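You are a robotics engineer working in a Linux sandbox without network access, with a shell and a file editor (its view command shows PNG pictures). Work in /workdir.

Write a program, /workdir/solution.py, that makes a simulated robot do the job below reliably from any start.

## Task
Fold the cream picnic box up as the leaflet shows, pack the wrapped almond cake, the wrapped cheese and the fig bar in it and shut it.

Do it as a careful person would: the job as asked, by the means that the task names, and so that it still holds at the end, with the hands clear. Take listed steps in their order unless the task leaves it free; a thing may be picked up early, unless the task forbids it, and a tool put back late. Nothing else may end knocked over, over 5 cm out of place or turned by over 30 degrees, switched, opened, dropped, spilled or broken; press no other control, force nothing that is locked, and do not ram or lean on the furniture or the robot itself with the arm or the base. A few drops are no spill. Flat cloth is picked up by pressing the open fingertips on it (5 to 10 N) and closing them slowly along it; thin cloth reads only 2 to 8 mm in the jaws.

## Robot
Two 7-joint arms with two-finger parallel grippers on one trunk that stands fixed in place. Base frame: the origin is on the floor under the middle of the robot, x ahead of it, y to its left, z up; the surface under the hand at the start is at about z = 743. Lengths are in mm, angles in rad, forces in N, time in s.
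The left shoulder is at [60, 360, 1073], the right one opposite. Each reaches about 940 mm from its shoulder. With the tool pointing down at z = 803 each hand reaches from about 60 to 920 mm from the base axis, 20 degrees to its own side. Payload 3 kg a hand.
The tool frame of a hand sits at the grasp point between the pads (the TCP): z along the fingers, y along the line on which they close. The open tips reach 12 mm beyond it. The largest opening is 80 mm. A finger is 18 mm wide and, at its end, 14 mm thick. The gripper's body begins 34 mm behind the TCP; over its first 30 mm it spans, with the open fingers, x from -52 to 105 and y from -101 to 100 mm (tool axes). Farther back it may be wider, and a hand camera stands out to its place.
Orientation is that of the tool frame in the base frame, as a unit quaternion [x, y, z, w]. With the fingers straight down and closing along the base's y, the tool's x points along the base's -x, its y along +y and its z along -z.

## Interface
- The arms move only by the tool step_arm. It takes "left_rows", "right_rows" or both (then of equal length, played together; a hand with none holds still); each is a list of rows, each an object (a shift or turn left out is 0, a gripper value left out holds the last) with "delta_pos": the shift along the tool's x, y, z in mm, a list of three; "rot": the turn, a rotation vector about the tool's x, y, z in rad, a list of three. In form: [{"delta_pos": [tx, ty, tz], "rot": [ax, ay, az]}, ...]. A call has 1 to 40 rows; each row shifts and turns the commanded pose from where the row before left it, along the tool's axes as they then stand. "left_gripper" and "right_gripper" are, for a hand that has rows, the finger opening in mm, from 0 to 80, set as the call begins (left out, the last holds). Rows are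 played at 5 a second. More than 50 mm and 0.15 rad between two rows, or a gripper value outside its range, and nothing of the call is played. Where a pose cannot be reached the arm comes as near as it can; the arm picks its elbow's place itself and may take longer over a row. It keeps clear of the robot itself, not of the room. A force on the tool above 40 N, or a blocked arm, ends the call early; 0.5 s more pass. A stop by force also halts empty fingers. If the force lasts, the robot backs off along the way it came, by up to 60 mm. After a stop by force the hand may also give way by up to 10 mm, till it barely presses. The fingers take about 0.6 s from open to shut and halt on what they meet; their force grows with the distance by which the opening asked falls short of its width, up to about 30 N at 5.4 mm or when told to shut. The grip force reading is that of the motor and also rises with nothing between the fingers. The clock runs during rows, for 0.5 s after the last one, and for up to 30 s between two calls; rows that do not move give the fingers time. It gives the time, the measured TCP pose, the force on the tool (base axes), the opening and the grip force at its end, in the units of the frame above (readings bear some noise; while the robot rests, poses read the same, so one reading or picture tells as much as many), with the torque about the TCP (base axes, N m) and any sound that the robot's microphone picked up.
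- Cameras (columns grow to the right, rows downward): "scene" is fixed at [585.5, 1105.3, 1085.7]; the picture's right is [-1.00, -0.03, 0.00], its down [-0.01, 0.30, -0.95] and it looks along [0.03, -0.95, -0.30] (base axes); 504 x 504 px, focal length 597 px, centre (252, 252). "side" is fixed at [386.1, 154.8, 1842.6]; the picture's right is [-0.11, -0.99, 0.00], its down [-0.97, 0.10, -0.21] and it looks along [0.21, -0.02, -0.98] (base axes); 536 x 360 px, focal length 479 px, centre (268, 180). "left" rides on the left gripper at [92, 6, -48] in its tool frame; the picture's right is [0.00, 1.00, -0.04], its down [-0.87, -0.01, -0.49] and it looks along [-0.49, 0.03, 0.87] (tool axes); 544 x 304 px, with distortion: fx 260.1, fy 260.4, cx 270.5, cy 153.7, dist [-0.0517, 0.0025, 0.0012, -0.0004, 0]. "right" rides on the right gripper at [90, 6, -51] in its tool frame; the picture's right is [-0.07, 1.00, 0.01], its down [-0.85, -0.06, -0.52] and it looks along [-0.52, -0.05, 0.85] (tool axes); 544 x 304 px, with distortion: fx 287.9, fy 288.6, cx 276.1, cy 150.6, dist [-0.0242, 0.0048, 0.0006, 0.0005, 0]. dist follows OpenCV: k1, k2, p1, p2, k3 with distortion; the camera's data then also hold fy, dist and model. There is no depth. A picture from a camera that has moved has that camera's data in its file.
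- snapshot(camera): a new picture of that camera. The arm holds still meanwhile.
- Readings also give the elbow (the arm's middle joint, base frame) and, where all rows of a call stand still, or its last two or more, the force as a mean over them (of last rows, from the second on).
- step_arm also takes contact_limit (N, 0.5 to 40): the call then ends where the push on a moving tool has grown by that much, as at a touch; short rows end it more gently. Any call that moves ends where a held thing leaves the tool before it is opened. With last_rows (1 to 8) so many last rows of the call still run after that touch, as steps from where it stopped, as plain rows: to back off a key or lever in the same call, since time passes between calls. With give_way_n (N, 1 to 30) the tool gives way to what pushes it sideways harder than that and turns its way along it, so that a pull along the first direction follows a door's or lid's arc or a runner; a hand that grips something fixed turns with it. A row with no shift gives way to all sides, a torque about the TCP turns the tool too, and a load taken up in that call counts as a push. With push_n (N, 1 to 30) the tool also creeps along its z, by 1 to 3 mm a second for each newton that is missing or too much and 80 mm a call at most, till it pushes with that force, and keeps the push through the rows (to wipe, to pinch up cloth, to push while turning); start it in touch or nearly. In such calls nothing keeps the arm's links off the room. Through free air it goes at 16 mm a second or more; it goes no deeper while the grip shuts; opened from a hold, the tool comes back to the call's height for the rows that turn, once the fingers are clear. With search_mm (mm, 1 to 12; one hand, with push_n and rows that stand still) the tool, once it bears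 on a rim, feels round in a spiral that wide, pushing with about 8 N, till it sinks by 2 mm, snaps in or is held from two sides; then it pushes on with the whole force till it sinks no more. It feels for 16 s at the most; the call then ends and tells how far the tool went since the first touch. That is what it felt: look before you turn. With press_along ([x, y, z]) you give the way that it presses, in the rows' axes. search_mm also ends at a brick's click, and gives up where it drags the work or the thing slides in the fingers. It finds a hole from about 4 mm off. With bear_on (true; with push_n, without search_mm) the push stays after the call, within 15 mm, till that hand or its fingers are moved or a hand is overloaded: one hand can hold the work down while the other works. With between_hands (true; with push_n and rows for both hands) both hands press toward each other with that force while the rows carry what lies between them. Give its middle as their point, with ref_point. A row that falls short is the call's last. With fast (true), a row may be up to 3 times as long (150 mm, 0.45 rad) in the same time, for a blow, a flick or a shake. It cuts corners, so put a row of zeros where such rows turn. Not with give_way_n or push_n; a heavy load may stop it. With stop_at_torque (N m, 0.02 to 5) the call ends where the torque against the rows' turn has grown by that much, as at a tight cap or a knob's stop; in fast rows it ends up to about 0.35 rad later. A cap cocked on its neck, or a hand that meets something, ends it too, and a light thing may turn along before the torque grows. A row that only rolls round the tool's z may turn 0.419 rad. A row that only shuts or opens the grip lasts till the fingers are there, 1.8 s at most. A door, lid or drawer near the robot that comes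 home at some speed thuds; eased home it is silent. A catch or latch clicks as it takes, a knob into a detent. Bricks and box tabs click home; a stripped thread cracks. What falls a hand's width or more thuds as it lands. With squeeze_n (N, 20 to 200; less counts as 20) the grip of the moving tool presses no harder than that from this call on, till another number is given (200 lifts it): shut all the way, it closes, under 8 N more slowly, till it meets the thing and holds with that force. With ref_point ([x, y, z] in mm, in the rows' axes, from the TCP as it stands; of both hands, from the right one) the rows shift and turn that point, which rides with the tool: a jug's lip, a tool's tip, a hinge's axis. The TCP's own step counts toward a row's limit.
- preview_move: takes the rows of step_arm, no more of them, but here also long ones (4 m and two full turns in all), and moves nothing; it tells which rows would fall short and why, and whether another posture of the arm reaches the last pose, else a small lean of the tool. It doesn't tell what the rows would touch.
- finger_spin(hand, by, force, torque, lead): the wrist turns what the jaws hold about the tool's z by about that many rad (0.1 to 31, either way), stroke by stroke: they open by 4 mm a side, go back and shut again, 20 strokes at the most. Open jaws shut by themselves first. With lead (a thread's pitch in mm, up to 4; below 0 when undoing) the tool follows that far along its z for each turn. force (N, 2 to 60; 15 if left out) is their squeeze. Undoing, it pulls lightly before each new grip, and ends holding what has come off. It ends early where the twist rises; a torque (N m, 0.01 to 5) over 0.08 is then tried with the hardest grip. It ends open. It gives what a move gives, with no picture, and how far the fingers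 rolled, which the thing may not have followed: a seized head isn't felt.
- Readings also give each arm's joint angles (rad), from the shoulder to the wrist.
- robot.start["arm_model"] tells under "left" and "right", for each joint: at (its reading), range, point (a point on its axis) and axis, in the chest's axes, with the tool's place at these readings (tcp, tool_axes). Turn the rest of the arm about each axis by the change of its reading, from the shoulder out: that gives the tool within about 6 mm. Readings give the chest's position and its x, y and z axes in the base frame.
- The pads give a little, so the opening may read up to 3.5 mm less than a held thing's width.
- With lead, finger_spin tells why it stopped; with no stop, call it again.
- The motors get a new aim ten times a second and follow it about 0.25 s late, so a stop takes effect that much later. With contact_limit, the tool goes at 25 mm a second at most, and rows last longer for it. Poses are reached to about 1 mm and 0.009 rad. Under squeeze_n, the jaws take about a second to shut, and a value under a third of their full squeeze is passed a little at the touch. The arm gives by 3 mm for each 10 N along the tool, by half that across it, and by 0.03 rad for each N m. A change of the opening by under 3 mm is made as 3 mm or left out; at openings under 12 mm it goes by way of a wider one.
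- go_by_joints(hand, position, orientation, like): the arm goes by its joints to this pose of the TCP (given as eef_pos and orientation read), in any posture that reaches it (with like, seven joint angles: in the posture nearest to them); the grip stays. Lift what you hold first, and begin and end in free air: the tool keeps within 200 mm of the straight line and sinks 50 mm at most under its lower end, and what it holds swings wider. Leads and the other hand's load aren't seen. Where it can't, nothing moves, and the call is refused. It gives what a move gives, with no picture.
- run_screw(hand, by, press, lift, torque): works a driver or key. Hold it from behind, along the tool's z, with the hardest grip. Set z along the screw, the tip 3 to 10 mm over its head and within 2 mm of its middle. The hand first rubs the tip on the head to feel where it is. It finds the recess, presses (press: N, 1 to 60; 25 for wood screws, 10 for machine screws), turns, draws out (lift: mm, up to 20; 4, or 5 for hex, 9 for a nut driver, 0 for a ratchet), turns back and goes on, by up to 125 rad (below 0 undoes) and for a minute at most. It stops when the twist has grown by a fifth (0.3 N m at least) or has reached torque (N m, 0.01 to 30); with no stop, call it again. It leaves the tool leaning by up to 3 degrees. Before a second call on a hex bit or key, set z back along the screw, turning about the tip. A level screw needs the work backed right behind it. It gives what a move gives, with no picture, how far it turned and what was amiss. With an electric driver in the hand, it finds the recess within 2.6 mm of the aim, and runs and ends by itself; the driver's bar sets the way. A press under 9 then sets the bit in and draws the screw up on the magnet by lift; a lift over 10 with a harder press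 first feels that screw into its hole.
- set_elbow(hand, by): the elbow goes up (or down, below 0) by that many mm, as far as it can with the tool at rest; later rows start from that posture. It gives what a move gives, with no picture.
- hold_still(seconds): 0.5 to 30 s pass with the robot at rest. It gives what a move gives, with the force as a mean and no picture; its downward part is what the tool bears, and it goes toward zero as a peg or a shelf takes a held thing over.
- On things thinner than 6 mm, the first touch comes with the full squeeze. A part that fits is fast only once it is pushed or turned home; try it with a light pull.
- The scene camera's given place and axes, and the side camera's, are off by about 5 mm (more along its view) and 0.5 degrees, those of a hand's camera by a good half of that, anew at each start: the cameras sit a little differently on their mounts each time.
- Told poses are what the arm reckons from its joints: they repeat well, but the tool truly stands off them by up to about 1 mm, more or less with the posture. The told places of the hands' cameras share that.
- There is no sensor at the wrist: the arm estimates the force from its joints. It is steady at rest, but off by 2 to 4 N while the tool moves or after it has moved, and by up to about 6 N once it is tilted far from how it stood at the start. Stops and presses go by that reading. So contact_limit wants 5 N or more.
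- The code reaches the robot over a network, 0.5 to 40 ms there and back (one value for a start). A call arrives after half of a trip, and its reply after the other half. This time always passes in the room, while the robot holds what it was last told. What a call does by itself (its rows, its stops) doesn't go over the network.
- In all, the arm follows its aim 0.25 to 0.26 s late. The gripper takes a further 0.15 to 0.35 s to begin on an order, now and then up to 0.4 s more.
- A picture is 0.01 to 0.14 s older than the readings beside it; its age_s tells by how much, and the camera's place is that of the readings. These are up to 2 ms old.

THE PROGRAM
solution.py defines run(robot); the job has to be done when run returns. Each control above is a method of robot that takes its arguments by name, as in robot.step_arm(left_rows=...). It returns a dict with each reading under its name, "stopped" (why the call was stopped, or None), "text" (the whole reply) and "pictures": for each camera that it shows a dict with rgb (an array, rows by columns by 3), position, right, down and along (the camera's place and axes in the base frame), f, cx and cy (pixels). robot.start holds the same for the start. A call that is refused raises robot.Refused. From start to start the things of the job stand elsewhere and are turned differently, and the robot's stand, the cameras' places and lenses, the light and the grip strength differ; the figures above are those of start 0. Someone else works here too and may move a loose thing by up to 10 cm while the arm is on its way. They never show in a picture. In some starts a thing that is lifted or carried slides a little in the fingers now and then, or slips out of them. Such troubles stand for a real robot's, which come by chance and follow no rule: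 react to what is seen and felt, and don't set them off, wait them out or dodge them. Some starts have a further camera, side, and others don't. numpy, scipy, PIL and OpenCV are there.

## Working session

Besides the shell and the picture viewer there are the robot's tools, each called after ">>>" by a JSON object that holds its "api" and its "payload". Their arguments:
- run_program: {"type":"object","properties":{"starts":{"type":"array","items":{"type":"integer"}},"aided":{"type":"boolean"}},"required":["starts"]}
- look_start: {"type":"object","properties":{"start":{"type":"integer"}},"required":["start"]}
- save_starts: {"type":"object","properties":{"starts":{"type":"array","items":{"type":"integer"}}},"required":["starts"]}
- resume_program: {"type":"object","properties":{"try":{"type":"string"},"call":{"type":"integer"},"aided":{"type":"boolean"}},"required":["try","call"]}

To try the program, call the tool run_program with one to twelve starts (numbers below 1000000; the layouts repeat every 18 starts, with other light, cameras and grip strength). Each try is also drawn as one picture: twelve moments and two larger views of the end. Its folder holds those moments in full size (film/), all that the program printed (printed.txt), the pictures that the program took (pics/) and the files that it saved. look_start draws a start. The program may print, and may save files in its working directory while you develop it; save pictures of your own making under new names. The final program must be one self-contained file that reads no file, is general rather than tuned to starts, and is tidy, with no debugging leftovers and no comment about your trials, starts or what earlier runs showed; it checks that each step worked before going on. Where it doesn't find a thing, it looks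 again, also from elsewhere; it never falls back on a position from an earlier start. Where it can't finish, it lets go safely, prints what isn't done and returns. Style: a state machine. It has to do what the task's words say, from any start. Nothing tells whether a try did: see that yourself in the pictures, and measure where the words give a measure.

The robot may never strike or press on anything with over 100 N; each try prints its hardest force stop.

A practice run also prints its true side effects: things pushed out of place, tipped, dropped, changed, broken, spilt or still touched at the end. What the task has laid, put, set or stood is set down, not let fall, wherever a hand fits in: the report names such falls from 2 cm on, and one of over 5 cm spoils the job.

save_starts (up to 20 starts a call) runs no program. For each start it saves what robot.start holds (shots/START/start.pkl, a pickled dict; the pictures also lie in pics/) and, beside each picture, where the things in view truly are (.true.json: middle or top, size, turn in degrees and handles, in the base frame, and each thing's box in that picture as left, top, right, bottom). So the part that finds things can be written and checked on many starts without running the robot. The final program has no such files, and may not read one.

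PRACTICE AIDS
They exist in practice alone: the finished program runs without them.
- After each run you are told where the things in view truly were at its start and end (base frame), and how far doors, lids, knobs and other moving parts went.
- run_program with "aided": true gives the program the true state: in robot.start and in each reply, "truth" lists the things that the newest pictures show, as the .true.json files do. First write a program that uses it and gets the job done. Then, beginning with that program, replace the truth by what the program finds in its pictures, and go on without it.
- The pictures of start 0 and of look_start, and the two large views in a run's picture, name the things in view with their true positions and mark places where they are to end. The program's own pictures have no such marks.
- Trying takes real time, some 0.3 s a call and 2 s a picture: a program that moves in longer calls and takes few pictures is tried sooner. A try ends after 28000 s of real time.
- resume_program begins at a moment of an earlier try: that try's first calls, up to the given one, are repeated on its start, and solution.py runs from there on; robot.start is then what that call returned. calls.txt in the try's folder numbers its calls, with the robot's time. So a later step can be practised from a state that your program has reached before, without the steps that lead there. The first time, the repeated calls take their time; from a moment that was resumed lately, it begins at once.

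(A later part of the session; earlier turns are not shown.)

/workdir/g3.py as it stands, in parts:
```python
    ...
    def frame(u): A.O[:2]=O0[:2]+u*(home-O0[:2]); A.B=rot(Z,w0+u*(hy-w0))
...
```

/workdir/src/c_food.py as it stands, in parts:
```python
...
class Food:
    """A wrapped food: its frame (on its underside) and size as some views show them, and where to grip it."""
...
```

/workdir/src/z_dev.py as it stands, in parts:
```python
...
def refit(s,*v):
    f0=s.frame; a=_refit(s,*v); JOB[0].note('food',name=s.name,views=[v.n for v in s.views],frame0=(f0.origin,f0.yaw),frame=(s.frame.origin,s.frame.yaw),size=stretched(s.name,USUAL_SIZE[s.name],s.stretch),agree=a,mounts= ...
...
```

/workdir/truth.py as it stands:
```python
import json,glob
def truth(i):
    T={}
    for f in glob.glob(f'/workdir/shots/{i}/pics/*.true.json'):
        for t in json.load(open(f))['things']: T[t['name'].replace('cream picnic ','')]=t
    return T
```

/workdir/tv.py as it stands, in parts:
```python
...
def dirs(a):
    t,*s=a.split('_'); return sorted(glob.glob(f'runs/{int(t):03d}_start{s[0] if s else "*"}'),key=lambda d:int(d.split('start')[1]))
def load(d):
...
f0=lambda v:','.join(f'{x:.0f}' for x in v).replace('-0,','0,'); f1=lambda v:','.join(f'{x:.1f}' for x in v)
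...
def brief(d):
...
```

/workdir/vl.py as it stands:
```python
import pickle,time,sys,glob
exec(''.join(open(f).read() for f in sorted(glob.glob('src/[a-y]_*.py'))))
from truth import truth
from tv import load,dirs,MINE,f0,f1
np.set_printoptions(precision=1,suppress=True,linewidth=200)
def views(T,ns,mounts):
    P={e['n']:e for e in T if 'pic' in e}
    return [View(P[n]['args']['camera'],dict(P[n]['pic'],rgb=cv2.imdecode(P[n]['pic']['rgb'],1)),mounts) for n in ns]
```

>>> {"api": "run_program", "payload": {"starts": [188,201,202,203,214,215], "aided": true}}

```text
start 188: the program ran to its end; ended at 848 s after 522 calls; force stops 0; side effects: none; picture: runs/064_start188/film.png
truly, at the start (base frame, mm): cream picnic box middle [568.0, 99.0, 734.0], turned 54.0 degrees; wrapped almond cake middle [467.0, -218.0, 755.0], turned 70.0 degrees; cream picnic box inside top [567.0, 100.0, 735.0], turned 54.0 degrees; wrapped cheese middle [536.0, -253.0, 753.0], turned 157.0 degrees; fig bar middle [605.0, -256.0, 752.0], turned 101.0 degrees; cream picnic box back wall middle [466.0, 175.0, 734.0], turned to -0.0 degrees (shut 90.0, open 0.0); cream picnic box left side middle [495.0, 1.0, 734.0], turned to 0.0 degrees (shut 90.0, open 0.0); picnic serving board middle [543.0, -235.0, 738.0], turned 91.0 degrees; cream picnic box left back ear middle [393.0, 76.0, 734.0], turned to 0.0 degrees (shut 90.0, open 0.0); cream picnic box right side middle [641.0, 197.0, 734.0], turned to 0.0 degrees (shut 90.0, open 0.0); cream picnic box front wall middle [670.0, 23.0, 734.0], turned to -0.0 degrees (shut 90.0, open 0.0); cream picnic box right back ear middle [539.0, 272.0, 734.0], turned to 0.0 degrees (shut 90.0, open 0.0); cream picnic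 box left front ear middle [598.0, -75.0, 734.0], turned to -0.0 degrees (shut 90.0, open 0.0); cream picnic box wall top middle [693.0, 6.0, 734.0], turned to -0.0 degrees (shut 90.0, open 0.0); cream picnic box lid middle [367.0, 247.0, 734.0], turned to 0.0 degrees (shut 90.0, open 0.0); cream picnic box left lid wing middle [298.0, 159.0, 734.0], turned to 0.0 degrees (shut 90.0, open 0.0)
truly, at the end (base frame, mm): cream picnic box middle [580.0, 148.0, 734.0], turned 35.0 degrees; wrapped almond cake middle [536.0, 154.0, 746.0], turned 125.0 degrees; wrapped cheese middle [595.0, 196.0, 744.0], turned -56.0 degrees; fig bar middle [626.0, 123.0, 743.0], turned 35.0 degrees; cream picnic box wall top middle [636.0, 67.0, 786.0], turned to 78.5 degrees (shut 90.0, open 0.0); cream picnic box back wall middle [522.0, 233.0, 759.0], turned to 87.6 degrees (shut 90.0, open 0.0); cream picnic box front wall middle [638.0, 64.0, 759.0], turned to 89.6 degrees (shut 90.0, open 0.0); cream picnic box inner wall middle [634.0, 70.0, 761.0], turned to 100.6 degrees (shut 90.0, open 0.0); cream picnic box lid flap middle [631.0, 74.0, 762.0], turned to 86.8 degrees (shut 90.0, open 0.0); cream picnic box left back ear middle [468.0, 190.0, 760.0], turned to 89.7 degrees (shut 90.0, open 0.0); cream picnic box left front ear middle [580.0, 29.0, 760.0], turned to 89.6 degrees (shut 90.0, open 0.0); cream picnic box right front ear middle [692.0, 105.0, 760.0], turned to 89.6 degrees (shut 90.0, open 0.0); cream picnic box lid middle [576.0, 154.0, 784.0], turned to 93.0 degrees (shut 90.0, open 0.0); cream picnic box left lid wing middle [502.0, 99.0, 764.0], turned to 89.5 degrees (shut 90.0, open 0.0); cream picnic box right lid wing middle [654.0, 203.0, 764.0], turned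 to 90.0 degrees (shut 90.0, open 0.0); cream picnic box left side middle [501.0, 93.0, 759.0], turned to 89.3 degrees (shut 90.0, open 0.0)
truly, parts that move: cream picnic box back wall turns from 90 (shut) to 0 (open) degrees: -0 at the start, -1.7 to 90.5 on the way, 87.6 at the end; cream picnic box left side turns from 90 (shut) to 0 (open) degrees: 0 at the start, 0 to 134.2 on the way, 89.3 at the end; cream picnic box left back ear turns from 90 (shut) to 0 (open) degrees: 0 at the start, 0 to 159.1 on the way, 89.7 at the end; cream picnic box right side turns from 90 (shut) to 0 (open) degrees: 0 at the start, 0 to 134.8 on the way, 89.3 at the end; cream picnic box front wall turns from 90 (shut) to 0 (open) degrees: -0 at the start, -0.6 to 91.4 on the way, 89.6 at the end; cream picnic box right back ear turns from 90 (shut) to 0 (open) degrees: 0 at the start, -0.7 to 163.4 on the way, 89.7 at the end; cream picnic box left front ear turns from 90 (shut) to 0 (open) degrees: -0 at the start, -0.3 to 129.1 on the way, 89.6 at the end; cream picnic box wall top turns from 90 (shut) to 0 (open) degrees: -0 at the start, -0 to 97.3 on the way, 78.5 at the end

start 201: the program ran to its end; ended at 839 s after 516 calls; force stops 0; side effects: none; picture: runs/064_start201/film.png
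truly, at the start (base frame, mm): cream picnic box middle [482.0, 213.0, 741.0], turned 6.0 degrees; wrapped almond cake middle [440.0, -116.0, 760.0], turned -125.0 degrees; cream picnic box inside top [482.0, 214.0, 742.0], turned 6.0 degrees; wrapped cheese middle [520.0, -169.0, 758.0], turned -46.0 degrees; fig bar middle [561.0, -233.0, 757.0], turned -134.0 degrees; picnic serving board middle [510.0, -172.0, 744.0], turned 50.0 degrees; cream picnic box inner wall middle [500.0, 29.0, 741.0], turned to 0.0 degrees (shut 90.0, open 0.0); cream picnic box wall top middle [498.0, 57.0, 741.0], turned to -0.0 degrees (shut 90.0, open 0.0); cream picnic box back wall middle [469.0, 339.0, 741.0], turned to -0.0 degrees (shut 90.0, open 0.0); cream picnic box right side middle [603.0, 225.0, 741.0], turned to 0.0 degrees (shut 90.0, open 0.0); cream picnic box left side middle [360.0, 200.0, 741.0], turned to 0.0 degrees (shut 90.0, open 0.0); cream picnic box front wall middle [495.0, 86.0, 741.0], turned to -0.0 degrees (shut 90.0, open 0.0); cream picnic box right back ear middle [590.0, 351.0, 741.0], turned to 0.0 degrees (shut 90.0, open 0.0); cream picnic box left back ear middle [348.0, 326.0, 741.0], turned to 0.0 degrees (shut 90.0, open 0.0); cream picnic box right front ear middle [616.0, 98.0, 741.0], turned to -0.0 degrees (shut 90.0, open 0.0); cream picnic box left front ear middle [373.0, 73.0, 741.0], turned to -0.0 degrees (shut 90.0, open 0.0)
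truly, at the end (base frame, mm): cream picnic box middle [575.0, 146.0, 741.0], turned 33.0 degrees; wrapped almond cake middle [529.0, 154.0, 753.0], turned -57.0 degrees; wrapped cheese middle [590.0, 193.0, 751.0], turned 123.0 degrees; fig bar middle [618.0, 117.0, 750.0], turned -147.0 degrees; cream picnic box wall top middle [628.0, 63.0, 792.0], turned to 78.9 degrees (shut 90.0, open 0.0); cream picnic box back wall middle [519.0, 233.0, 766.0], turned to 87.6 degrees (shut 90.0, open 0.0); cream picnic box front wall middle [630.0, 61.0, 766.0], turned to 89.6 degrees (shut 90.0, open 0.0); cream picnic box inner wall middle [626.0, 67.0, 768.0], turned to 100.1 degrees (shut 90.0, open 0.0); cream picnic box lid flap middle [624.0, 70.0, 768.0], turned to 86.6 degrees (shut 90.0, open 0.0); cream picnic box left back ear middle [464.0, 192.0, 766.0], turned to 89.7 degrees (shut 90.0, open 0.0); cream picnic box right front ear middle [685.0, 100.0, 766.0], turned to 89.6 degrees (shut 90.0, open 0.0); cream picnic box left front ear middle [571.0, 27.0, 766.0], turned to 89.6 degrees (shut 90.0, open 0.0); cream picnic box lid middle [571.0, 152.0, 790.0], turned to 93.2 degrees (shut 90.0, open 0.0); cream picnic box left lid wing middle [495.0, 100.0, 770.0], turned to 90.1 degrees (shut 90.0, open 0.0); cream picnic box right lid wing middle [650.0, 199.0, 770.0], turned to 90.5 degrees (shut 90.0, open 0.0); cream picnic box right side middle [656.0, 199.0, 766.0], turned to 89.4 degrees (shut 90.0, open 0.0)
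truly, parts that move: cream picnic box inner wall turns from 90 (shut) to 0 (open) degrees: 0 at the start, 0 to 112.3 on the way, 100.1 at the end; cream picnic box wall top turns from 90 (shut) to 0 (open) degrees: -0 at the start, -0 to 97.2 on the way, 78.9 at the end; cream picnic box back wall turns from 90 (shut) to 0 (open) degrees: -0 at the start, -1.4 to 90.5 on the way, 87.6 at the end; cream picnic box right side turns from 90 (shut) to 0 (open) degrees: 0 at the start, 0 to 134.5 on the way, 89.4 at the end; cream picnic box left side turns from 90 (shut) to 0 (open) degrees: 0 at the start, 0 to 133.8 on the way, 89.4 at the end; cream picnic box front wall turns from 90 (shut) to 0 (open) degrees: -0 at the start, -0.2 to 90.5 on the way, 89.6 at the end; cream picnic box right back ear turns from 90 (shut) to 0 (open) degrees: 0 at the start, -0.4 to 167.5 on the way, 89.7 at the end; cream picnic box left back ear turns from 90 (shut) to 0 (open) degrees: 0 at the start, 0 to 160.2 on the way, 89.7 at the end

start 202: the program ran to its end; ended at 816 s after 499 calls; force stops 0; side effects: none; picture: runs/064_start202/film.png
truly, at the start (base frame, mm): cream picnic box middle [516.0, 189.0, 735.0], turned 22.0 degrees; wrapped almond cake middle [623.0, -272.0, 755.0], turned 115.0 degrees; cream picnic box inside top [515.0, 191.0, 737.0], turned 22.0 degrees; wrapped cheese middle [594.0, -185.0, 754.0], turned 20.0 degrees; fig bar middle [540.0, -117.0, 754.0], turned 28.0 degrees; picnic serving board middle [586.0, -198.0, 739.0], turned -153.0 degrees; picnic box leaflet middle [830.0, 338.0, 866.0], turned -78.0 degrees; cream picnic box right side middle [629.0, 236.0, 735.0], turned to 0.0 degrees (shut 90.0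, open 0.0); cream picnic box right back ear middle [581.0, 353.0, 735.0], turned to 0.0 degrees (shut 90.0, open 0.0); cream picnic box right front ear middle [677.0, 118.0, 735.0], turned to -0.0 degrees (shut 90.0, open 0.0); cream picnic box back wall middle [467.0, 307.0, 735.0], turned to -0.0 degrees (shut 90.0, open 0.0); cream picnic box front wall middle [564.0, 72.0, 735.0], turned to -0.0 degrees (shut 90.0, open 0.0); cream picnic box right lid wing middle [524.0, 466.0, 735.0], turned to 0.0 degrees (shut 90.0, open 0.0); cream picnic box wall top middle [575.0, 45.0, 735.0], turned to -0.0 degrees (shut 90.0, open 0.0); cream picnic box inner wall middle [586.0, 19.0, 735.0], turned to 0.0 degrees (shut 90.0, open 0.0); cream picnic box lid middle [421.0, 420.0, 735.0], turned to 0.0 degrees (shut 90.0, open 0.0)
truly, at the end (base frame, mm): cream picnic box middle [578.0, 148.0, 735.0], turned 33.0 degrees; wrapped almond cake middle [534.0, 154.0, 747.0], turned 123.0 degrees; cream picnic box inside top [577.0, 149.0, 737.0], turned 33.0 degrees; wrapped cheese middle [594.0, 194.0, 746.0], turned 123.0 degrees; fig bar middle [623.0, 119.0, 746.0], turned 34.0 degrees; cream picnic box wall top middle [632.0, 66.0, 787.0], turned to 79.6 degrees (shut 90.0, open 0.0); cream picnic box front wall middle [633.0, 63.0, 761.0], turned to 89.5 degrees (shut 90.0, open 0.0); cream picnic box inner wall middle [630.0, 69.0, 762.0], turned to 99.5 degrees (shut 90.0, open 0.0); cream picnic box back wall middle [522.0, 234.0, 761.0], turned to 87.6 degrees (shut 90.0, open 0.0); cream picnic box lid flap middle [627.0, 72.0, 763.0], turned to 86.6 degrees (shut 90.0, open 0.0); cream picnic box left front ear middle [575.0, 29.0, 761.0], turned to 89.6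 degrees (shut 90.0, open 0.0); cream picnic box right front ear middle [688.0, 102.0, 761.0], turned to 89.6 degrees (shut 90.0, open 0.0); cream picnic box left back ear middle [467.0, 193.0, 761.0], turned to 89.7 degrees (shut 90.0, open 0.0); cream picnic box right back ear middle [581.0, 268.0, 761.0], turned to 89.7 degrees (shut 90.0, open 0.0); cream picnic box lid middle [574.0, 154.0, 785.0], turned to 93.1 degrees (shut 90.0, open 0.0); cream picnic box left lid wing middle [499.0, 101.0, 765.0], turned to 90.2 degrees (shut 90.0, open 0.0)
truly, parts that move: cream picnic box right side turns from 90 (shut) to 0 (open) degrees: 0 at the start, 0 to 134.2 on the way, 89.4 at the end; cream picnic box right back ear turns from 90 (shut) to 0 (open) degrees: 0 at the start, -0.1 to 162.8 on the way, 89.7 at the end; cream picnic box right front ear turns from 90 (shut) to 0 (open) degrees: -0 at the start, -0.3 to 131.8 on the way, 89.6 at the end; cream picnic box back wall turns from 90 (shut) to 0 (open) degrees: -0 at the start, -1.2 to 90.6 on the way, 87.6 at the end; cream picnic box front wall turns from 90 (shut) to 0 (open) degrees: -0 at the start, -0 to 91.5 on the way, 89.5 at the end; cream picnic box right lid wing turns from 90 (shut) to 0 (open) degrees: 0 at the start, 0 to 157.4 on the way, 90.5 at the end; cream picnic box wall top turns from 90 (shut) to 0 (open) degrees: -0 at the start, -0 to 97.8 on the way, 79.6 at the end; cream picnic box inner wall turns from 90 (shut) to 0 (open) degrees: 0 at the start, 0 to 112.1 on the way, 99.5 at the end

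start 203: the program ran to its end; ended at 827 s after 521 calls; force stops 0; side effects: none; picture: runs/064_start203/film.png
truly, at the start (base frame, mm): cream picnic box middle [572.0, 83.0, 740.0], turned 5.0 degrees; wrapped almond cake middle [694.0, -378.0, 759.0], turned 104.0 degrees; cream picnic box inside top [572.0, 85.0, 741.0], turned 5.0 degrees; wrapped cheese middle [599.0, -372.0, 758.0], turned -83.0 degrees; fig bar middle [537.0, -355.0, 758.0], turned 90.0 degrees; picnic serving board middle [618.0, -367.0, 744.0], turned -88.0 degrees; cream picnic box left side middle [450.0, 73.0, 740.0], turned to 0.0 degrees (shut 90.0, open 0.0); cream picnic box back wall middle [561.0, 210.0, 740.0], turned to -0.0 degrees (shut 90.0, open 0.0); cream picnic box left back ear middle [439.0, 199.0, 740.0], turned to 0.0 degrees (shut 90.0, open 0.0); cream picnic box right side middle [694.0, 94.0, 740.0], turned to 0.0 degrees (shut 90.0, open 0.0); cream picnic box front wall middle [583.0, -43.0, 740.0], turned to -0.0 degrees (shut 90.0, open 0.0); cream picnic box left front ear middle [462.0, -54.0, 740.0], turned to -0.0 degrees (shut 90.0, open 0.0); cream picnic box right back ear middle [683.0, 220.0, 740.0], turned to 0.0 degrees (shut 90.0, open 0.0); cream picnic box wall top middle [586.0, -72.0, 740.0], turned to -0.0 degrees (shut 90.0, open 0.0); cream picnic box lid middle [550.0, 332.0, 740.0], turned to 0.0 degrees (shut 90.0, open 0.0); cream picnic box inner wall middle [588.0, -100.0, 740.0], turned to 0.0 degrees (shut 90.0, open 0.0)
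truly, at the end (base frame, mm): cream picnic box middle [575.0, 148.0, 740.0], turned 32.0 degrees; wrapped almond cake middle [531.0, 156.0, 752.0], turned 122.0 degrees; cream picnic box inside top [574.0, 149.0, 741.0], turned 32.0 degrees; wrapped cheese middle [591.0, 194.0, 750.0], turned -59.0 degrees; fig bar middle [619.0, 119.0, 750.0], turned 31.0 degrees; cream picnic box wall top middle [627.0, 64.0, 792.0], turned to 78.8 degrees (shut 90.0, open 0.0); cream picnic box front wall middle [628.0, 61.0, 766.0], turned to 89.6 degrees (shut 90.0, open 0.0); cream picnic box inner wall middle [625.0, 67.0, 767.0], turned to 100.2 degrees (shut 90.0, open 0.0); cream picnic box lid flap middle [622.0, 71.0, 768.0], turned to 86.9 degrees (shut 90.0, open 0.0); cream picnic box back wall middle [521.0, 235.0, 766.0], turned to 87.6 degrees (shut 90.0, open 0.0); cream picnic box right back ear middle [581.0, 267.0, 766.0], turned to 89.5 degrees (shut 90.0, open 0.0); cream picnic box right front ear middle [684.0, 99.0, 766.0], turned to 89.6 degrees (shut 90.0, open 0.0); cream picnic box left front ear middle [569.0, 28.0, 766.0], turned to 89.6 degrees (shut 90.0, open 0.0); cream picnic box left back ear middle [465.0, 195.0, 766.0], turned to 89.7 degrees (shut 90.0, open 0.0); cream picnic box lid middle [571.0, 154.0, 790.0], turned to 92.9 degrees (shut 90.0, open 0.0); cream picnic box right lid wing middle [651.0, 199.0, 770.0], turned to 89.8 degrees (shut 90.0, open 0.0)
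truly, parts that move: cream picnic box left side turns from 90 (shut) to 0 (open) degrees: 0 at the start, 0 to 133.9 on the way, 89.3 at the end; cream picnic box back wall turns from 90 (shut) to 0 (open) degrees: -0 at the start, -0.9 to 90.6 on the way, 87.6 at the end; cream picnic box left back ear turns from 90 (shut) to 0 (open) degrees: 0 at the start, 0 to 161.2 on the way, 89.7 at the end; cream picnic box right side turns from 90 (shut) to 0 (open) degrees: 0 at the start, 0 to 134.3 on the way, 89.3 at the end; cream picnic box front wall turns from 90 (shut) to 0 (open) degrees: -0 at the start, -0 to 90.8 on the way, 89.6 at the end; cream picnic box left front ear turns from 90 (shut) to 0 (open) degrees: -0 at the start, -0.2 to 128.5 on the way, 89.6 at the end; cream picnic box right back ear turns from 90 (shut) to 0 (open) degrees: 0 at the start, -0.2 to 162.5 on the way, 89.5 at the end; cream picnic box wall top turns from 90 (shut) to 0 (open) degrees: -0 at the start, -0 to 97.6 on the way, 78.8 at the end

start 214: the program ran to its end; ended at 888 s after 549 calls; force stops 0; side effects: none; picture: runs/064_start214/film.png
truly, at the start (base frame, mm): cream picnic box middle [630.0, 238.0, 744.0], turned -27.0 degrees; wrapped almond cake middle [569.0, -249.0, 764.0], turned -129.0 degrees; cream picnic box inside top [630.0, 240.0, 745.0], turned -27.0 degrees; wrapped cheese middle [597.0, -168.0, 762.0], turned -15.0 degrees; fig bar middle [611.0, -111.0, 762.0], turned 174.0 degrees; picnic serving board middle [597.0, -168.0, 748.0], turned 165.0 degrees; cream picnic box left side middle [520.0, 293.0, 744.0], turned to 0.0 degrees (shut 90.0, open 0.0); cream picnic box front wall middle [573.0, 124.0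, 744.0], turned to -0.0 degrees (shut 90.0, open 0.0); cream picnic box left front ear middle [464.0, 179.0, 744.0], turned to -0.0 degrees (shut 90.0, open 0.0); cream picnic box back wall middle [687.0, 352.0, 744.0], turned to -0.0 degrees (shut 90.0, open 0.0); cream picnic box wall top middle [560.0, 98.0, 744.0], turned to -0.0 degrees (shut 90.0, open 0.0); cream picnic box right side middle [739.0, 183.0, 744.0], turned to 0.0 degrees (shut 90.0, open 0.0); cream picnic box left back ear middle [577.0, 406.0, 744.0], turned to 0.0 degrees (shut 90.0, open 0.0); cream picnic box inner wall middle [547.0, 73.0, 744.0], turned to 0.0 degrees (shut 90.0, open 0.0); cream picnic box right front ear middle [682.0, 69.0, 744.0], turned to -0.0 degrees (shut 90.0, open 0.0); cream picnic box right back ear middle [795.0, 297.0, 744.0], turned to 0.0 degrees (shut 90.0, open 0.0)
truly, at the end (base frame, mm): cream picnic box middle [575.0, 147.0, 744.0], turned 33.0 degrees; wrapped almond cake middle [531.0, 154.0, 756.0], turned -57.0 degrees; cream picnic box inside top [574.0, 148.0, 745.0], turned 33.0 degrees; wrapped cheese middle [591.0, 193.0, 754.0], turned 123.0 degrees; fig bar middle [620.0, 117.0, 753.0], turned -147.0 degrees; cream picnic box wall top middle [628.0, 64.0, 795.0], turned to 80.4 degrees (shut 90.0, open 0.0); cream picnic box back wall middle [520.0, 233.0, 769.0], turned to 87.6 degrees (shut 90.0, open 0.0); cream picnic box front wall middle [630.0, 61.0, 769.0], turned to 89.5 degrees (shut 90.0, open 0.0); cream picnic box inner wall middle [626.0, 67.0, 771.0], turned to 98.7 degrees (shut 90.0, open 0.0); cream picnic box lid flap middle [624.0, 71.0, 773.0], turned to 87.0 degrees (shut 90.0, open 0.0); cream picnic box left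 back ear middle [465.0, 193.0, 770.0], turned to 89.7 degrees (shut 90.0, open 0.0); cream picnic box right front ear middle [685.0, 100.0, 770.0], turned to 89.6 degrees (shut 90.0, open 0.0); cream picnic box left front ear middle [571.0, 27.0, 770.0], turned to 89.6 degrees (shut 90.0, open 0.0); cream picnic box right back ear middle [580.0, 266.0, 770.0], turned to 89.7 degrees (shut 90.0, open 0.0); cream picnic box lid middle [572.0, 153.0, 794.0], turned to 92.8 degrees (shut 90.0, open 0.0); cream picnic box left lid wing middle [496.0, 100.0, 774.0], turned to 90.1 degrees (shut 90.0, open 0.0)
truly, parts that move: cream picnic box left side turns from 90 (shut) to 0 (open) degrees: 0 at the start, 0 to 134 on the way, 89.3 at the end; cream picnic box front wall turns from 90 (shut) to 0 (open) degrees: -0 at the start, -0 to 91.2 on the way, 89.5 at the end; cream picnic box left front ear turns from 90 (shut) to 0 (open) degrees: -0 at the start, -0.2 to 127.4 on the way, 89.6 at the end; cream picnic box back wall turns from 90 (shut) to 0 (open) degrees: -0 at the start, -1.1 to 90.6 on the way, 87.6 at the end; cream picnic box wall top turns from 90 (shut) to 0 (open) degrees: -0 at the start, -0 to 98.1 on the way, 80.4 at the end; cream picnic box right side turns from 90 (shut) to 0 (open) degrees: 0 at the start, 0 to 134.4 on the way, 89.3 at the end; cream picnic box left back ear turns from 90 (shut) to 0 (open) degrees: 0 at the start, 0 to 161 on the way, 89.7 at the end; cream picnic box inner wall turns from 90 (shut) to 0 (open) degrees: 0 at the start, 0 to 109.8 on the way, 98.7 at the end

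start 215: the program ran to its end; ended at 835 s after 534 calls; force stops 0; side effects: none; picture: runs/064_start215/film.png
truly, at the start (base frame, mm): cream picnic box middle [499.0, 102.0, 745.0], turned 29.0 degrees; wrapped almond cake middle [771.0, -287.0, 766.0], turned 87.0 degrees; cream picnic box inside top [498.0, 103.0, 747.0], turned 29.0 degrees; wrapped cheese middle [701.0, -256.0, 764.0], turned 98.0 degrees; fig bar middle [628.0, -272.0, 764.0], turned 82.0 degrees; cream picnic box right side middle [606.0, 162.0, 745.0], turned to 0.0 degrees (shut 90.0, open 0.0); cream picnic box right front ear middle [668.0, 50.0, 745.0], turned to -0.0 degrees (shut 90.0, open 0.0); cream picnic box right back ear middle [543.0, 272.0, 745.0], turned to 0.0 degrees (shut 90.0, open 0.0); cream picnic box front wall middle [561.0, -9.0, 745.0], turned to -0.0 degrees (shut 90.0, open 0.0); cream picnic box back wall middle [437.0, 213.0, 745.0], turned to -0.0 degrees (shut 90.0, open 0.0); picnic box leaflet middle [855.0, 137.0, 876.0], turned -88.0 degrees; cream picnic box wall top middle [575.0, -34.0, 745.0], turned to -0.0 degrees (shut 90.0, open 0.0); cream picnic box inner wall middle [589.0, -59.0, 745.0], turned to 0.0 degrees (shut 90.0, open 0.0); cream picnic box left side middle [392.0, 42.0, 745.0], turned to 0.0 degrees (shut 90.0, open 0.0); picnic serving board middle [690.0, -265.0, 749.0], turned -102.0 degrees; cream picnic box left front ear middle [455.0, -69.0, 745.0], turned to -0.0 degrees (shut 90.0, open 0.0)
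truly, at the end (base frame, mm): cream picnic box middle [580.0, 147.0, 745.0], turned 32.0 degrees; wrapped almond cake middle [536.0, 154.0, 757.0], turned 122.0 degrees; cream picnic box inside top [580.0, 148.0, 747.0], turned 32.0 degrees; wrapped cheese middle [596.0, 193.0, 755.0], turned 122.0 degrees; fig bar middle [625.0, 118.0, 755.0], turned 33.0 degrees; cream picnic box wall top middle [633.0, 64.0, 797.0], turned to 80.6 degrees (shut 90.0, open 0.0); cream picnic box front wall middle [635.0, 61.0, 771.0], turned to 89.5 degrees (shut 90.0, open 0.0); cream picnic box inner wall middle [631.0, 67.0, 772.0], turned to 98.5 degrees (shut 90.0, open 0.0); cream picnic box lid flap middle [629.0, 71.0, 773.0], turned to 86.8 degrees (shut 90.0, open 0.0); cream picnic box back wall middle [525.0, 234.0, 771.0], turned to 87.6 degrees (shut 90.0, open 0.0); cream picnic box right front ear middle [690.0, 100.0, 771.0], turned to 89.6 degrees (shut 90.0, open 0.0); cream picnic box right back ear middle [585.0, 266.0, 771.0], turned to 89.7 degrees (shut 90.0, open 0.0); cream picnic box left front ear middle [576.0, 28.0, 771.0], turned to 89.6 degrees (shut 90.0, open 0.0); cream picnic box left back ear middle [470.0, 193.0, 771.0], turned to 89.7 degrees (shut 90.0, open 0.0); picnic box leaflet middle [855.0, 137.0, 876.0], turned -88.0 degrees; cream picnic box lid middle [577.0, 153.0, 795.0], turned to 92.9 degrees (shut 90.0, open 0.0)
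truly, parts that move: cream picnic box right side turns from 90 (shut) to 0 (open) degrees: 0 at the start, 0 to 134.8 on the way, 89.3 at the end; cream picnic box right front ear turns from 90 (shut) to 0 (open) degrees: -0 at the start, -0.8 to 130.8 on the way, 89.6 at the end; cream picnic box right back ear turns from 90 (shut) to 0 (open) degrees: 0 at the start, -0.8 to 164.2 on the way, 89.7 at the end; cream picnic box front wall turns from 90 (shut) to 0 (open) degrees: -0 at the start, -0.2 to 91.2 on the way, 89.5 at the end; cream picnic box back wall turns from 90 (shut) to 0 (open) degrees: -0 at the start, -1 to 90.5 on the way, 87.6 at the end; cream picnic box wall top turns from 90 (shut) to 0 (open) degrees: -0 at the start, -0 to 98.2 on the way, 80.6 at the end; cream picnic box inner wall turns from 90 (shut) to 0 (open) degrees: 0 at the start, 0 to 109.4 on the way, 98.5 at the end; cream picnic box left side turns from 90 (shut) to 0 (open) degrees: 0 at the start, 0 to 134.2 on the way, 89.3 at the end
The almond cake has no room for the fingers.
```

```bash
cd /workdir; cp -r src src_064; cat > gv.py <<'E'
from tv import *
import io,contextlib
for d in dirs(sys.argv[1]):
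    b=io.StringIO()
    with contextlib.redirect_stdout(b): brief(d)
    s=b.getvalue()
    if '|find_food' in s: print(d[9:],re.sub(r'_food@\d+','',s[s.index('|find_food'):].split('|shut_lid')[0].split('|check_lid')[0]))
E
python3 gv.py 64; python3 tv.py 64_215 pick_food | head -8
```

```text
start188 |find a68 a94 a56 room4@10 |pick w72 (alm 1,1,1 -0d s-0.1,-1.2,-1.9 a99) w88 w89 w44 |place m85/91 w94 w99 |find a8 a94 a61 room5@0 |pick w77 (che 2,1,-0 -0d s-1.5,-1.1,-0.3 a96) w93 w95 w42 |place m93/95 w97 w98 |find a22 a82 room5@0 |pick w85 (fig 1,1,-1 0d s-1.8,-0.8,0.1 a85) w85 w83 w44 |place m87/79 w79 w65 
start201 |find a93 a82 a69 room5@0 |pick w48 (alm 0,-1,1 -0d s-1.1,-1.1,-1.1 a95) w66 w82 w45 |place m78/79 w86 [313 STOP row 6 (right hand): the held thing left the tool] w98 |find a50 a86 a69 room5@0 |pick w84 (che 0,-1,0 -0d s-2.3,-1.3,-0.1 a89) w95 w78 w43 |place m81/83 w94 w97 |find a62 a67 a94 room5@0 |pick w69 (fig 1,1,1 -0d s-6.7,-1.7,-1.2 a91) w62 w69 w51 |place m85/85 w71 w77 
start202 |find a75 a87 a86 room5@0 |pick w97 (alm 0,1,2 0d s-3.0,-1.6,-0.1 a68) w97 w93 w34 |place m78/78 w93 w97 |find a31 a87 a84 room5@0 |pick w96 (che -1,-1,2 -0d s-3.6,-1.2,-0.8 a82) w96 w91 w37 |place m78/77 w91 w96 |find a43 a50 a91 room5@0 |pick w86 (fig 0,-1,3 -0d s-1.8,-1.4,-2.0 a92) w84 w81 w54 |place m86/85 w78 w74 
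start203 |find a68 a98 a79 room5@0 |pick w96 (alm 0,1,1 -0d s-0.7,-1.2,-0.7 a99) w98 w95 w40 |place [299 STOP row 25 (right hand): the held thing left the tool] m72/70 w94 w98 |find a49 a88 a72 room5@0 |pick w83 (che 0,1,1 -0d s-1.9,-0.6,-1.2 a93) w98 w94 w38 |place m78/79 w95 w99 |find a58 a94 room5@0 |pick w86 (fig 0,0,0 -0d s-0.7,-1.1,-1.3 a96) w86 w85 w45 |place m77/76 w81 w56 
start214 |find a81 a94 a63 room5@0 |pick w52 (alm 0,1,1 -0d s-0.5,-1.6,-1.6 a93) w66 w95 w39 |place m67/69 w85 w99 |find a17 a86 a72 room5@10 |pick w74 (che 0,0,1 -0d s-1.6,-1.3,-1.0 a96) w88 w94 w41 |place m64/66 w83 w96 |find a50 a90 a74 room5@0 |pick w84 (fig 1,0,0 0d s-0.5,-1.1,-0.7 a83) w84 w86 w51 |place m73/73 w85 w65 
start215 |find a68 a92 a78 room4@-5 |pick w76 (alm 0,0,1 0d s-0.4,-1.2,-2.3 a99) w90 <<The almond cake has no room for the fingers.>> |find a99 a89 a80 room5@0 |pick w72 (che 0,0,-0 0d s-1.5,-1.0,-0.3 a100) w92 w92 w43 |place m74/81 w92 w96 |find a68 a72 room5@0 |pick w79 (alm 0,0,1 0d s-0.4,-1.2,-2.2 a100) w90 w89 w48 |place m76/80 w72 w98 |find a83 a94 room5@0 |pick w81 (fig 0,0,-0 0d s-1.4,-1.5,-0.6 a90) w86 w89 w41 |place m59/64 w87 w75 
237 pick_f:1318 R(-75,-475,62.0)F(0,0,2)
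238 view:819
240 pick_f:1323 R(-76,-474,42.5)F(1,0,1)g63.8>63.9/0.0
241 view:819
243 pick_f:1326 R(-75,-474,28.0)F(-1,0,4) cake=771,-287,765/87/0 cheese=701,-256,764/98/2 fig=628,-272,763/82/0
<< The almond cake has no room for the fingers.
244 leave_:1343 R(-75,-474,28.0)F(-1,0,4)g64.1>64.1/0.4
245 leave_:1344 R(-76,-474,125.0)F(0,0,-1) cake=771,-287,766/87/0 cheese=701,-256,764/98/0 fig=628,-272,764/82/0Exception ignored on flushing sys.stdout:
BrokenPipeError: [Errno 32] Broken pipe
```

View /workdir/runs/064_start215/film.png

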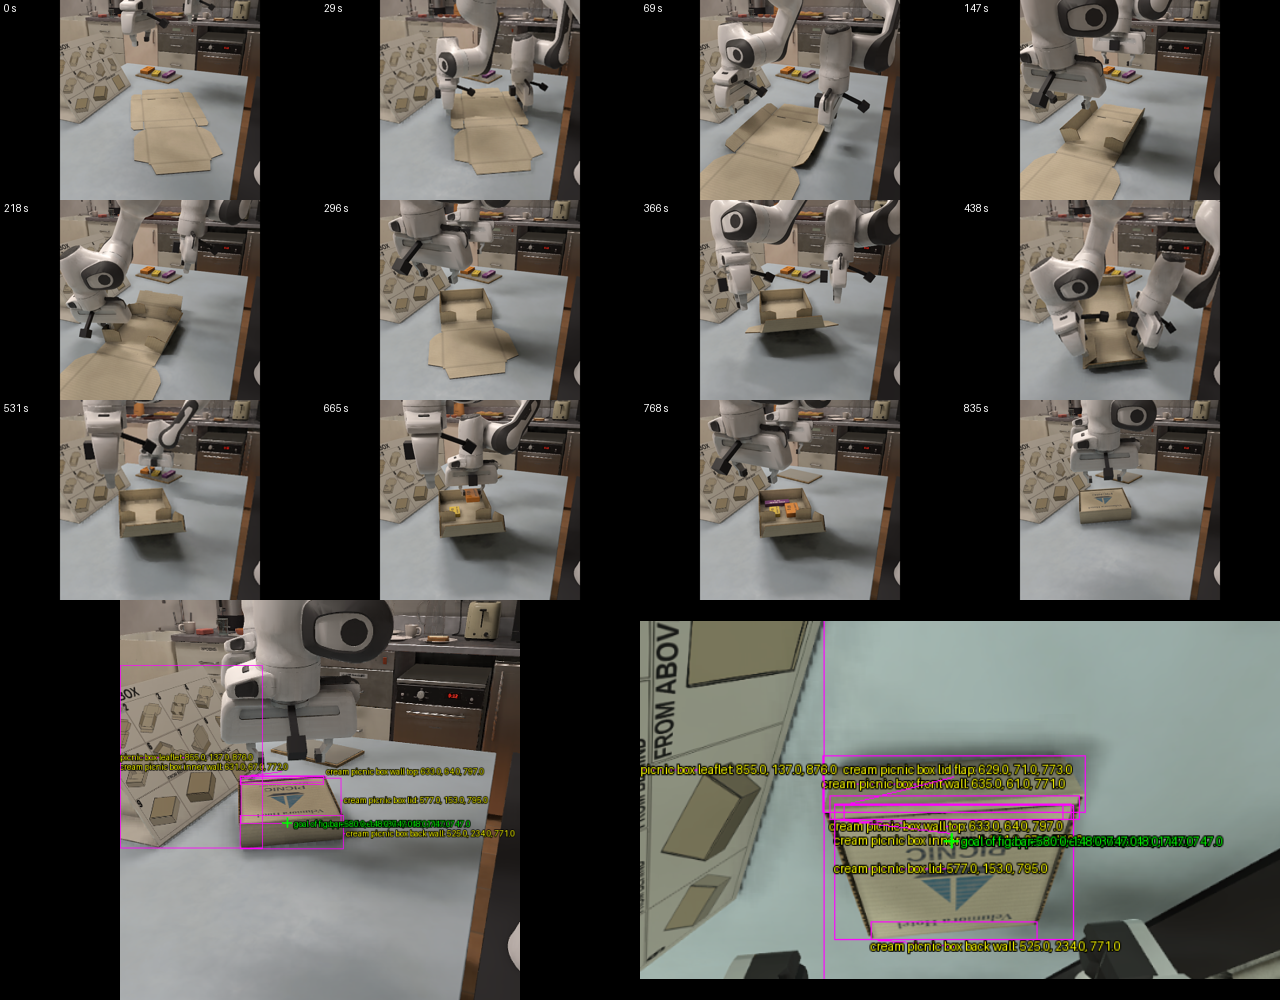

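```bash
cd /workdir && cat > t3.py <<'E'
from vl import *
for d in dirs(sys.argv[1]):
    T=load(d); o=[d[9:]]
    for e in T:
        if e['kind']=='food' and len(e['views'])==3:
            t=e['W'][{'fig bar':'fig','almond cake':'cake'}.get(e['name'],e['name'])]
            if t['centre'][1]>60: continue
            def err(fr,size): return f"{f0(fr[0]-t['centre']+(0,0,t['size'][2]/2))} {(fr[1]-t['yaw']+90)%180-90:.0f}d"+(f" s{f0(size[:2]-t['size'][:2])}" if size is not None else '')
            o.append(f"\n   {e['name'][:3]} spot {err(e['frame0'],None)} -> {err(e['frame'],e['size'])} a{100*e['agree']:.0f}")
            F=Food(e['name'],views(T,e['views'],e['mounts']),e['casts'],e['W']['box'][2]+.7); a=F.refit()
            o.append(f"-> {err((F.frame.origin,F.frame.yaw),np.array([F.length,F.width]))} a{100*a:.0f}")
    print(*o)
E
python3 t3.py 64
```

```text
start188 
   alm spot 1,2,-1 0d -> -1,2,-0 0d s-1,3 a68 -> 1,1,1 0d s-1,-1 a100 
   che spot 4,1,-1 3d -> 1,1,1 -1d s-1,-1 a94 -> 1,1,1 -1d s-1,-1 a94 
   fig spot 3,0,-1 -1d -> 1,2,-0 -0d s-2,-3 a56 -> 1,2,-0 -0d s-2,-3 a56 
   che spot 0,1,-1 3d -> 2,1,-0 -0d s-2,-1 a94 -> 2,1,-0 -0d s-2,-1 a94 
   fig spot 3,0,-1 -1d -> 2,2,-1 0d s-2,-3 a61 -> 2,2,-1 0d s-2,-3 a61 
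   fig spot -1,4,-1 -1d -> 1,2,-0 0d s-2,-1 a82 -> 1,2,-0 0d s-2,-1 a82
start201 
   alm spot 0,0,-1 -5d -> 0,0,0 0d s-1,-2 a93 -> 0,0,0 0d s-1,-2 a93 
   che spot 4,-3,-1 6d -> 1,-1,0 -0d s-2,-3 a82 -> 1,-1,0 -0d s-2,-3 a82 
   fig spot 3,1,-0 -6d -> 5,0,-2 -0d s-8,-4 a69 -> 5,0,-2 -0d s-8,-4 a69 
   che spot 0,1,-1 -4d -> 1,0,-1 -0d s-2,-2 a86 -> 1,0,-1 -0d s-2,-2 a86 
   fig spot -1,1,-0 4d -> 0,0,-1 -0d s-2,-2 a69 -> 0,0,-1 -0d s-2,-2 a69 
   fig spot -1,1,-0 4d -> -1,-1,1 -0d s-3,-3 a94 -> -1,-1,1 -0d s-3,-3 a94
start202 
   alm spot 1,0,-1 -5d -> 0,0,1 -0d s-2,-4 a75 -> 0,0,1 -0d s-2,-4 a75 
   che spot -2,1,-1 0d -> 0,0,3 -0d s-2,-1 a87 -> 0,0,3 -0d s-2,-1 a87 
   fig spot 0,5,-1 2d -> 0,1,3 -1d s-2,-2 a86 -> 0,1,3 -0d s-2,-2 a86 
   che spot -2,1,-1 0d -> -1,0,3 -0d s-4,-2 a87 -> -1,0,3 -0d s-4,-2 a87 
   fig spot 0,1,-1 2d -> -1,-1,3 -0d s-2,-2 a84 -> -1,-1,3 -0d s-2,-2 a84 
   fig spot 4,1,-1 2d -> -1,-1,3 -0d s-2,-2 a91 -> -1,-1,3 -0d s-2,-2 a91
start203 
   alm spot 2,2,0 -4d -> 0,1,1 -0d s0,-1 a68 -> 0,1,1 -0d s0,-1 a68 
   che spot -3,4,0 3d -> -1,1,1 -0d s-2,-1 a98 -> -1,1,1 -0d s-2,-1 a98 
   fig spot -1,3,-0 0d -> -8,11,-7 -0d s-5,-1 a79 -> -13,16,-12 0d s-3,-1 a76 
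   che spot 1,0,0 3d -> 3,1,1 -0d s-2,-7 a88 -> 3,1,1 -0d s-2,-7 a88 
   fig spot -1,-1,-0 0d -> 1,1,1 -0d s-1,-4 a72 -> 1,1,1 -0d s-1,-4 a73 
   fig spot -1,-1,-0 0d -> 0,0,0 -0d s-1,-1 a94 -> 0,0,0 -0d s-1,-1 a94
start214 
   alm spot -1,1,-1 -1d -> -1,-1,0 -0d s2,-2 a81 -> -1,-1,0 -0d s2,-2 a81 
   che spot -1,4,-0 -5d -> 0,1,0 -0d s-2,-3 a94 -> 0,1,0 -0d s-2,-3 a94 
   fig spot 5,3,-1 -4d -> 1,1,-1 -0d s-1,-2 a63 -> 1,1,-1 -0d s-1,-2 a66 
   che spot -1,0,-0 -5d -> 2,0,0 -0d s-6,-2 a86 -> 2,0,0 -0d s-6,-2 a86 
   fig spot 1,-1,-1 -4d -> 1,1,-1 0d s0,-1 a72 -> 4,0,0 0d s-7,-1 a81 
   fig spot 1,-1,-1 -4d -> 2,0,-1 -0d s-5,-2 a74 -> 2,0,-1 -0d s-5,-2 a74
start215 
   alm spot 1,3,-1 3d -> 2,0,0 -0d s0,-4 a68 -> 2,0,1 -0d s0,-4 a68 
   che spot -1,0,-2 2d -> 0,0,-0 0d s-1,-2 a92 -> 0,0,-0 0d s-1,-2 a92 
   fig spot 0,4,-2 -2d -> -2,4,-2 0d s-7,-3 a78 -> -2,4,-2 0d s-7,-3 a78 
   alm spot 5,-1,-1 -7d -> 1,0,1 0d s-1,-2 a99 -> 1,0,1 0d s-1,-2 a99 
   che spot -1,0,-2 2d -> 3,0,-0 1d s-1,-8 a89 -> 3,0,-0 1d s-1,-8 a89 
   fig spot 0,0,-2 -2d -> 1,0,1 0d s-2,-4 a80 -> 1,0,1 0d s-2,-4 a80 
   alm spot 1,3,-1 3d -> 1,0,1 -0d s0,-3 a68 -> 1,0,1 -0d s0,-3 a68 
   fig spot -4,4,-2 -2d -> -3,4,-2 -0d s-6,-3 a72 -> -3,4,-3 -0d s-6,-3 a76 
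   fig spot 0,0,-2 -2d -> 0,0,-0 0d s-2,-2 a94 -> 2,0,-0 0d s-2,-5 a59
```

```bash
cd /workdir && cat > fv.py <<'E'
from tv import *
for a in sys.argv[2:]:
  for d in dirs(a):
    T=load(d); name=None; seq=[]; k=sys.argv[1]
    for e in T:
        if e['kind']=='food' and len(e['views'])>3: name={'fig bar':'fig','almond cake':'cake'}.get(e['name'],e['name']); seq=[]; w=e['W'][name]['size'][1]; vw=e['size'][1]; tilt=[]
        if e['kind']!='call' or name!=k: continue
        f=[s[0] for s in e['stack']]; l=e['last']
        if f[-1]=='grip_gently': seq.append([e['args']['right_gripper'],l['right_finger_gap'],l['right_gripper_force']])
        if f[0]=='place_food' or f[-1]=='leave_food': tilt.append(e['W'][k]['tilt'])
        if f[-1] in('set_down','leave_food') and 'right_gripper' in e['args']:
            print(d[5:8],d[14:],f"w{w:.0f} v{vw-w:.1f}:",*[f"{w-a:.1f}>{w-g:.1f}/{F}" for a,g,F in seq[1::2][-4:]],'tilt',max(tilt),f[-1][:3]); name=None
E
python3 fv.py cake 63 64;python3 fv.py cheese 63 64;python3 fv.py fig 63 64
```

```text
063 180 w54 v-1.1: 0.2>0.2/0.4 0.4>0.2/0.1 0.6>0.2/0.0 0.8>1.0/1.6 tilt 1 set
063 190 w52 v-2.2: 0.1>-0.1/0.0 0.3>-0.1/0.0 0.5>-0.1/0.0 0.7>0.5/1.5 tilt 0 set
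063 194 w54 v-0.5: -0.0>-0.1/0.5 0.2>-0.1/0.1 0.4>0.6/0.5 0.6>0.2/1.1 tilt 0 set
063 195 w50 v-1.1: -0.2>0.2/0.2 0.0>-0.1/0.7 0.2>-0.1/0.2 0.4>0.3/2.1 tilt 0 set
063 199 w48 v-1.1: -0.6>-0.6/0.0 -0.4>-0.6/0.0 -0.2>-0.6/0.0 0.0>0.1/1.3 tilt 0 set
063 210 w53 v-0.3: -1.0>-0.9/0.1 -0.8>-0.9/0.0 -0.6>-0.9/0.0 -0.4>-0.4/1.7 tilt 0 set
063 211 w51 v-1.7: 0.0>0.1/0.0 0.2>0.1/0.1 0.4>0.1/0.0 0.6>0.6/2.1 tilt 0 set
064 188 w48 v-1.2: 0.5>-0.1/0.0 0.7>0.8/0.5 0.9>0.5/0.8 1.1>0.8/2.8 tilt 0 set
064 201 w51 v-1.1: 1.0>1.1/0.1 1.2>1.3/0.4 1.4>3.0/1.1 1.6>1.8/1.1 tilt 0 set
064 202 w50 v-1.6: -0.1>0.1/0.1 0.1>0.1/0.0 0.3>0.1/0.0 0.5>0.1/1.7 tilt 0 set
064 203 w50 v-1.2: 0.5>0.1/0.1 0.7>0.8/0.7 0.9>0.4/1.5 1.1>1.1/1.2 tilt 0 set
064 214 w50 v-1.6: 0.1>0.0/0.1 0.3>0.0/0.0 0.5>0.0/0.0 0.7>0.5/1.6 tilt 0 set
064 215 w54 v-1.2: tilt 0 lea
064 215 w54 v-1.2: 1.1>2.8/1.0 1.3>2.8/1.0 1.5>1.5/1.0 1.7>2.8/2.2 tilt 0 set
063 180 w42 v-1.2: 0.3>0.1/0.1 0.5>0.1/0.0 0.7>0.1/0.2 0.9>0.5/2.8 tilt 0 set
063 190 w40 v-1.3: -0.0>-0.3/0.1 0.2>-0.3/0.1 0.4>-0.3/0.2 0.6>0.1/3.1 tilt 0 set
063 194 w44 v-1.2: -0.1>-0.2/0.0 0.1>-0.2/0.0 0.3>-0.2/0.1 0.5>0.2/2.3 tilt 0 set
063 195 w43 v-2.0: 0.3>0.4/0.0 0.5>0.4/0.0 0.7>0.4/0.0 0.9>0.6/2.6 tilt 0 set
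063 199 w45 v-0.7: -1.0>-1.0/0.0 -0.8>-1.0/0.0 -0.6>-1.0/0.0 -0.4>-0.2/1.1 tilt 0 set
063 210 w44 v-0.6: -1.1>-0.9/0.0 -0.9>-0.9/0.0 -0.7>-0.9/0.1 -0.5>-0.4/1.6 tilt 0 set
063 211 w44 v-2.1: -0.6>-0.6/0.0 -0.4>-0.6/0.1 -0.2>-0.6/0.0 -0.0>0.1/1.6 tilt 0 set
064 188 w39 v-1.1: -0.2>-0.1/0.2 0.0>-0.1/0.3 0.2>-0.1/0.1 0.4>0.1/2.7 tilt 1 set
064 201 w42 v-1.3: -0.4>-0.2/0.6 -0.2>-0.2/0.3 -0.0>-0.2/0.5 0.2>0.0/3.1 tilt 1 set
064 202 w41 v-1.2: -0.1>-0.3/0.0 0.1>-0.3/0.0 0.3>-0.3/0.0 0.5>0.0/2.1 tilt 0 set
064 203 w39 v-0.6: -0.3>-0.1/1.0 -0.1>-0.1/0.6 0.1>-0.1/0.0 0.3>0.0/2.3 tilt 0 set
064 214 w44 v-1.3: 0.2>0.2/0.1 0.4>0.2/0.0 0.6>0.2/0.0 0.8>0.5/1.9 tilt 4 set
064 215 w41 v-1.0: -0.1>0.0/0.0 0.1>0.0/0.1 0.3>0.0/0.0 0.5>0.0/2.1 tilt 0 set
063 180 w34 v-1.2: 0.1>-0.1/0.0 0.3>-0.1/0.0 0.5>-0.1/0.1 0.7>0.5/1.7 tilt 0 set
063 188 w33 v-0.8: 6.1>5.7/0.1 6.3>6.5/0.1 6.5>6.5/0.3 6.7>6.5/0.0 tilt 0 lea
063 188 w33 v-0.7: -3.8>-4.8/4.6 tilt 0 lea
063 188 w33 v-0.9: -3.6>-4.8/4.4 tilt 0 lea
063 190 w31 v-1.6: 0.1>0.0/0.1 0.3>0.0/0.0 0.5>0.0/0.1 0.7>0.6/1.1 tilt 0 set
063 194 w34 v-1.6: -0.1>-0.2/0.0 0.1>-0.2/0.0 0.3>-0.2/0.0 0.5>0.4/2.1 tilt 0 set
063 195 w32 v-1.4: 1.7>1.3/0.1 1.9>2.0/1.2 2.1>1.9/0.4 2.3>3.3/4.6 tilt 0 set
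063 199 w31 v-0.5: -0.4>-0.2/0.8 -0.2>-0.2/0.5 0.0>-0.5/0.1 0.2>0.2/2.4 tilt 0 set
063 210 w30 v-0.6: -0.5>-0.2/1.0 -0.3>-0.4/0.3 -0.1>-0.4/0.0 0.1>0.1/1.7 tilt 0 set
063 211 w33 v-1.2: -0.1>-0.1/0.2 0.1>-0.1/0.1 0.3>-0.1/0.1 0.5>0.6/1.6 tilt 0 set
064 188 w33 v-0.8: -0.3>0.0/0.5 -0.1>-0.2/0.7 0.1>-0.4/0.2 0.3>0.2/1.5 tilt 0 set
064 201 w33 v-1.7: 0.4>-0.1/0.0 0.6>0.6/0.9 0.8>0.6/1.2 1.0>1.1/1.9 tilt 0 set
064 202 w33 v-1.4: 0.3>-0.1/0.1 0.5>0.6/0.6 0.7>0.6/0.5 0.9>1.8/4.3 tilt 0 set
064 203 w33 v-1.1: 0.0>0.0/0.0 0.2>0.0/0.1 0.4>0.0/0.1 0.6>0.5/1.7 tilt 0 set
064 214 w30 v-1.1: 0.2>0.2/0.1 0.4>0.2/0.0 0.6>0.0/0.0 0.8>0.2/1.8 tilt 0 set
064 215 w34 v-1.5: -0.2>-0.2/0.6 -0.0>-0.2/0.0 0.2>-0.2/0.1 0.4>0.3/1.5 tilt 0 set
```

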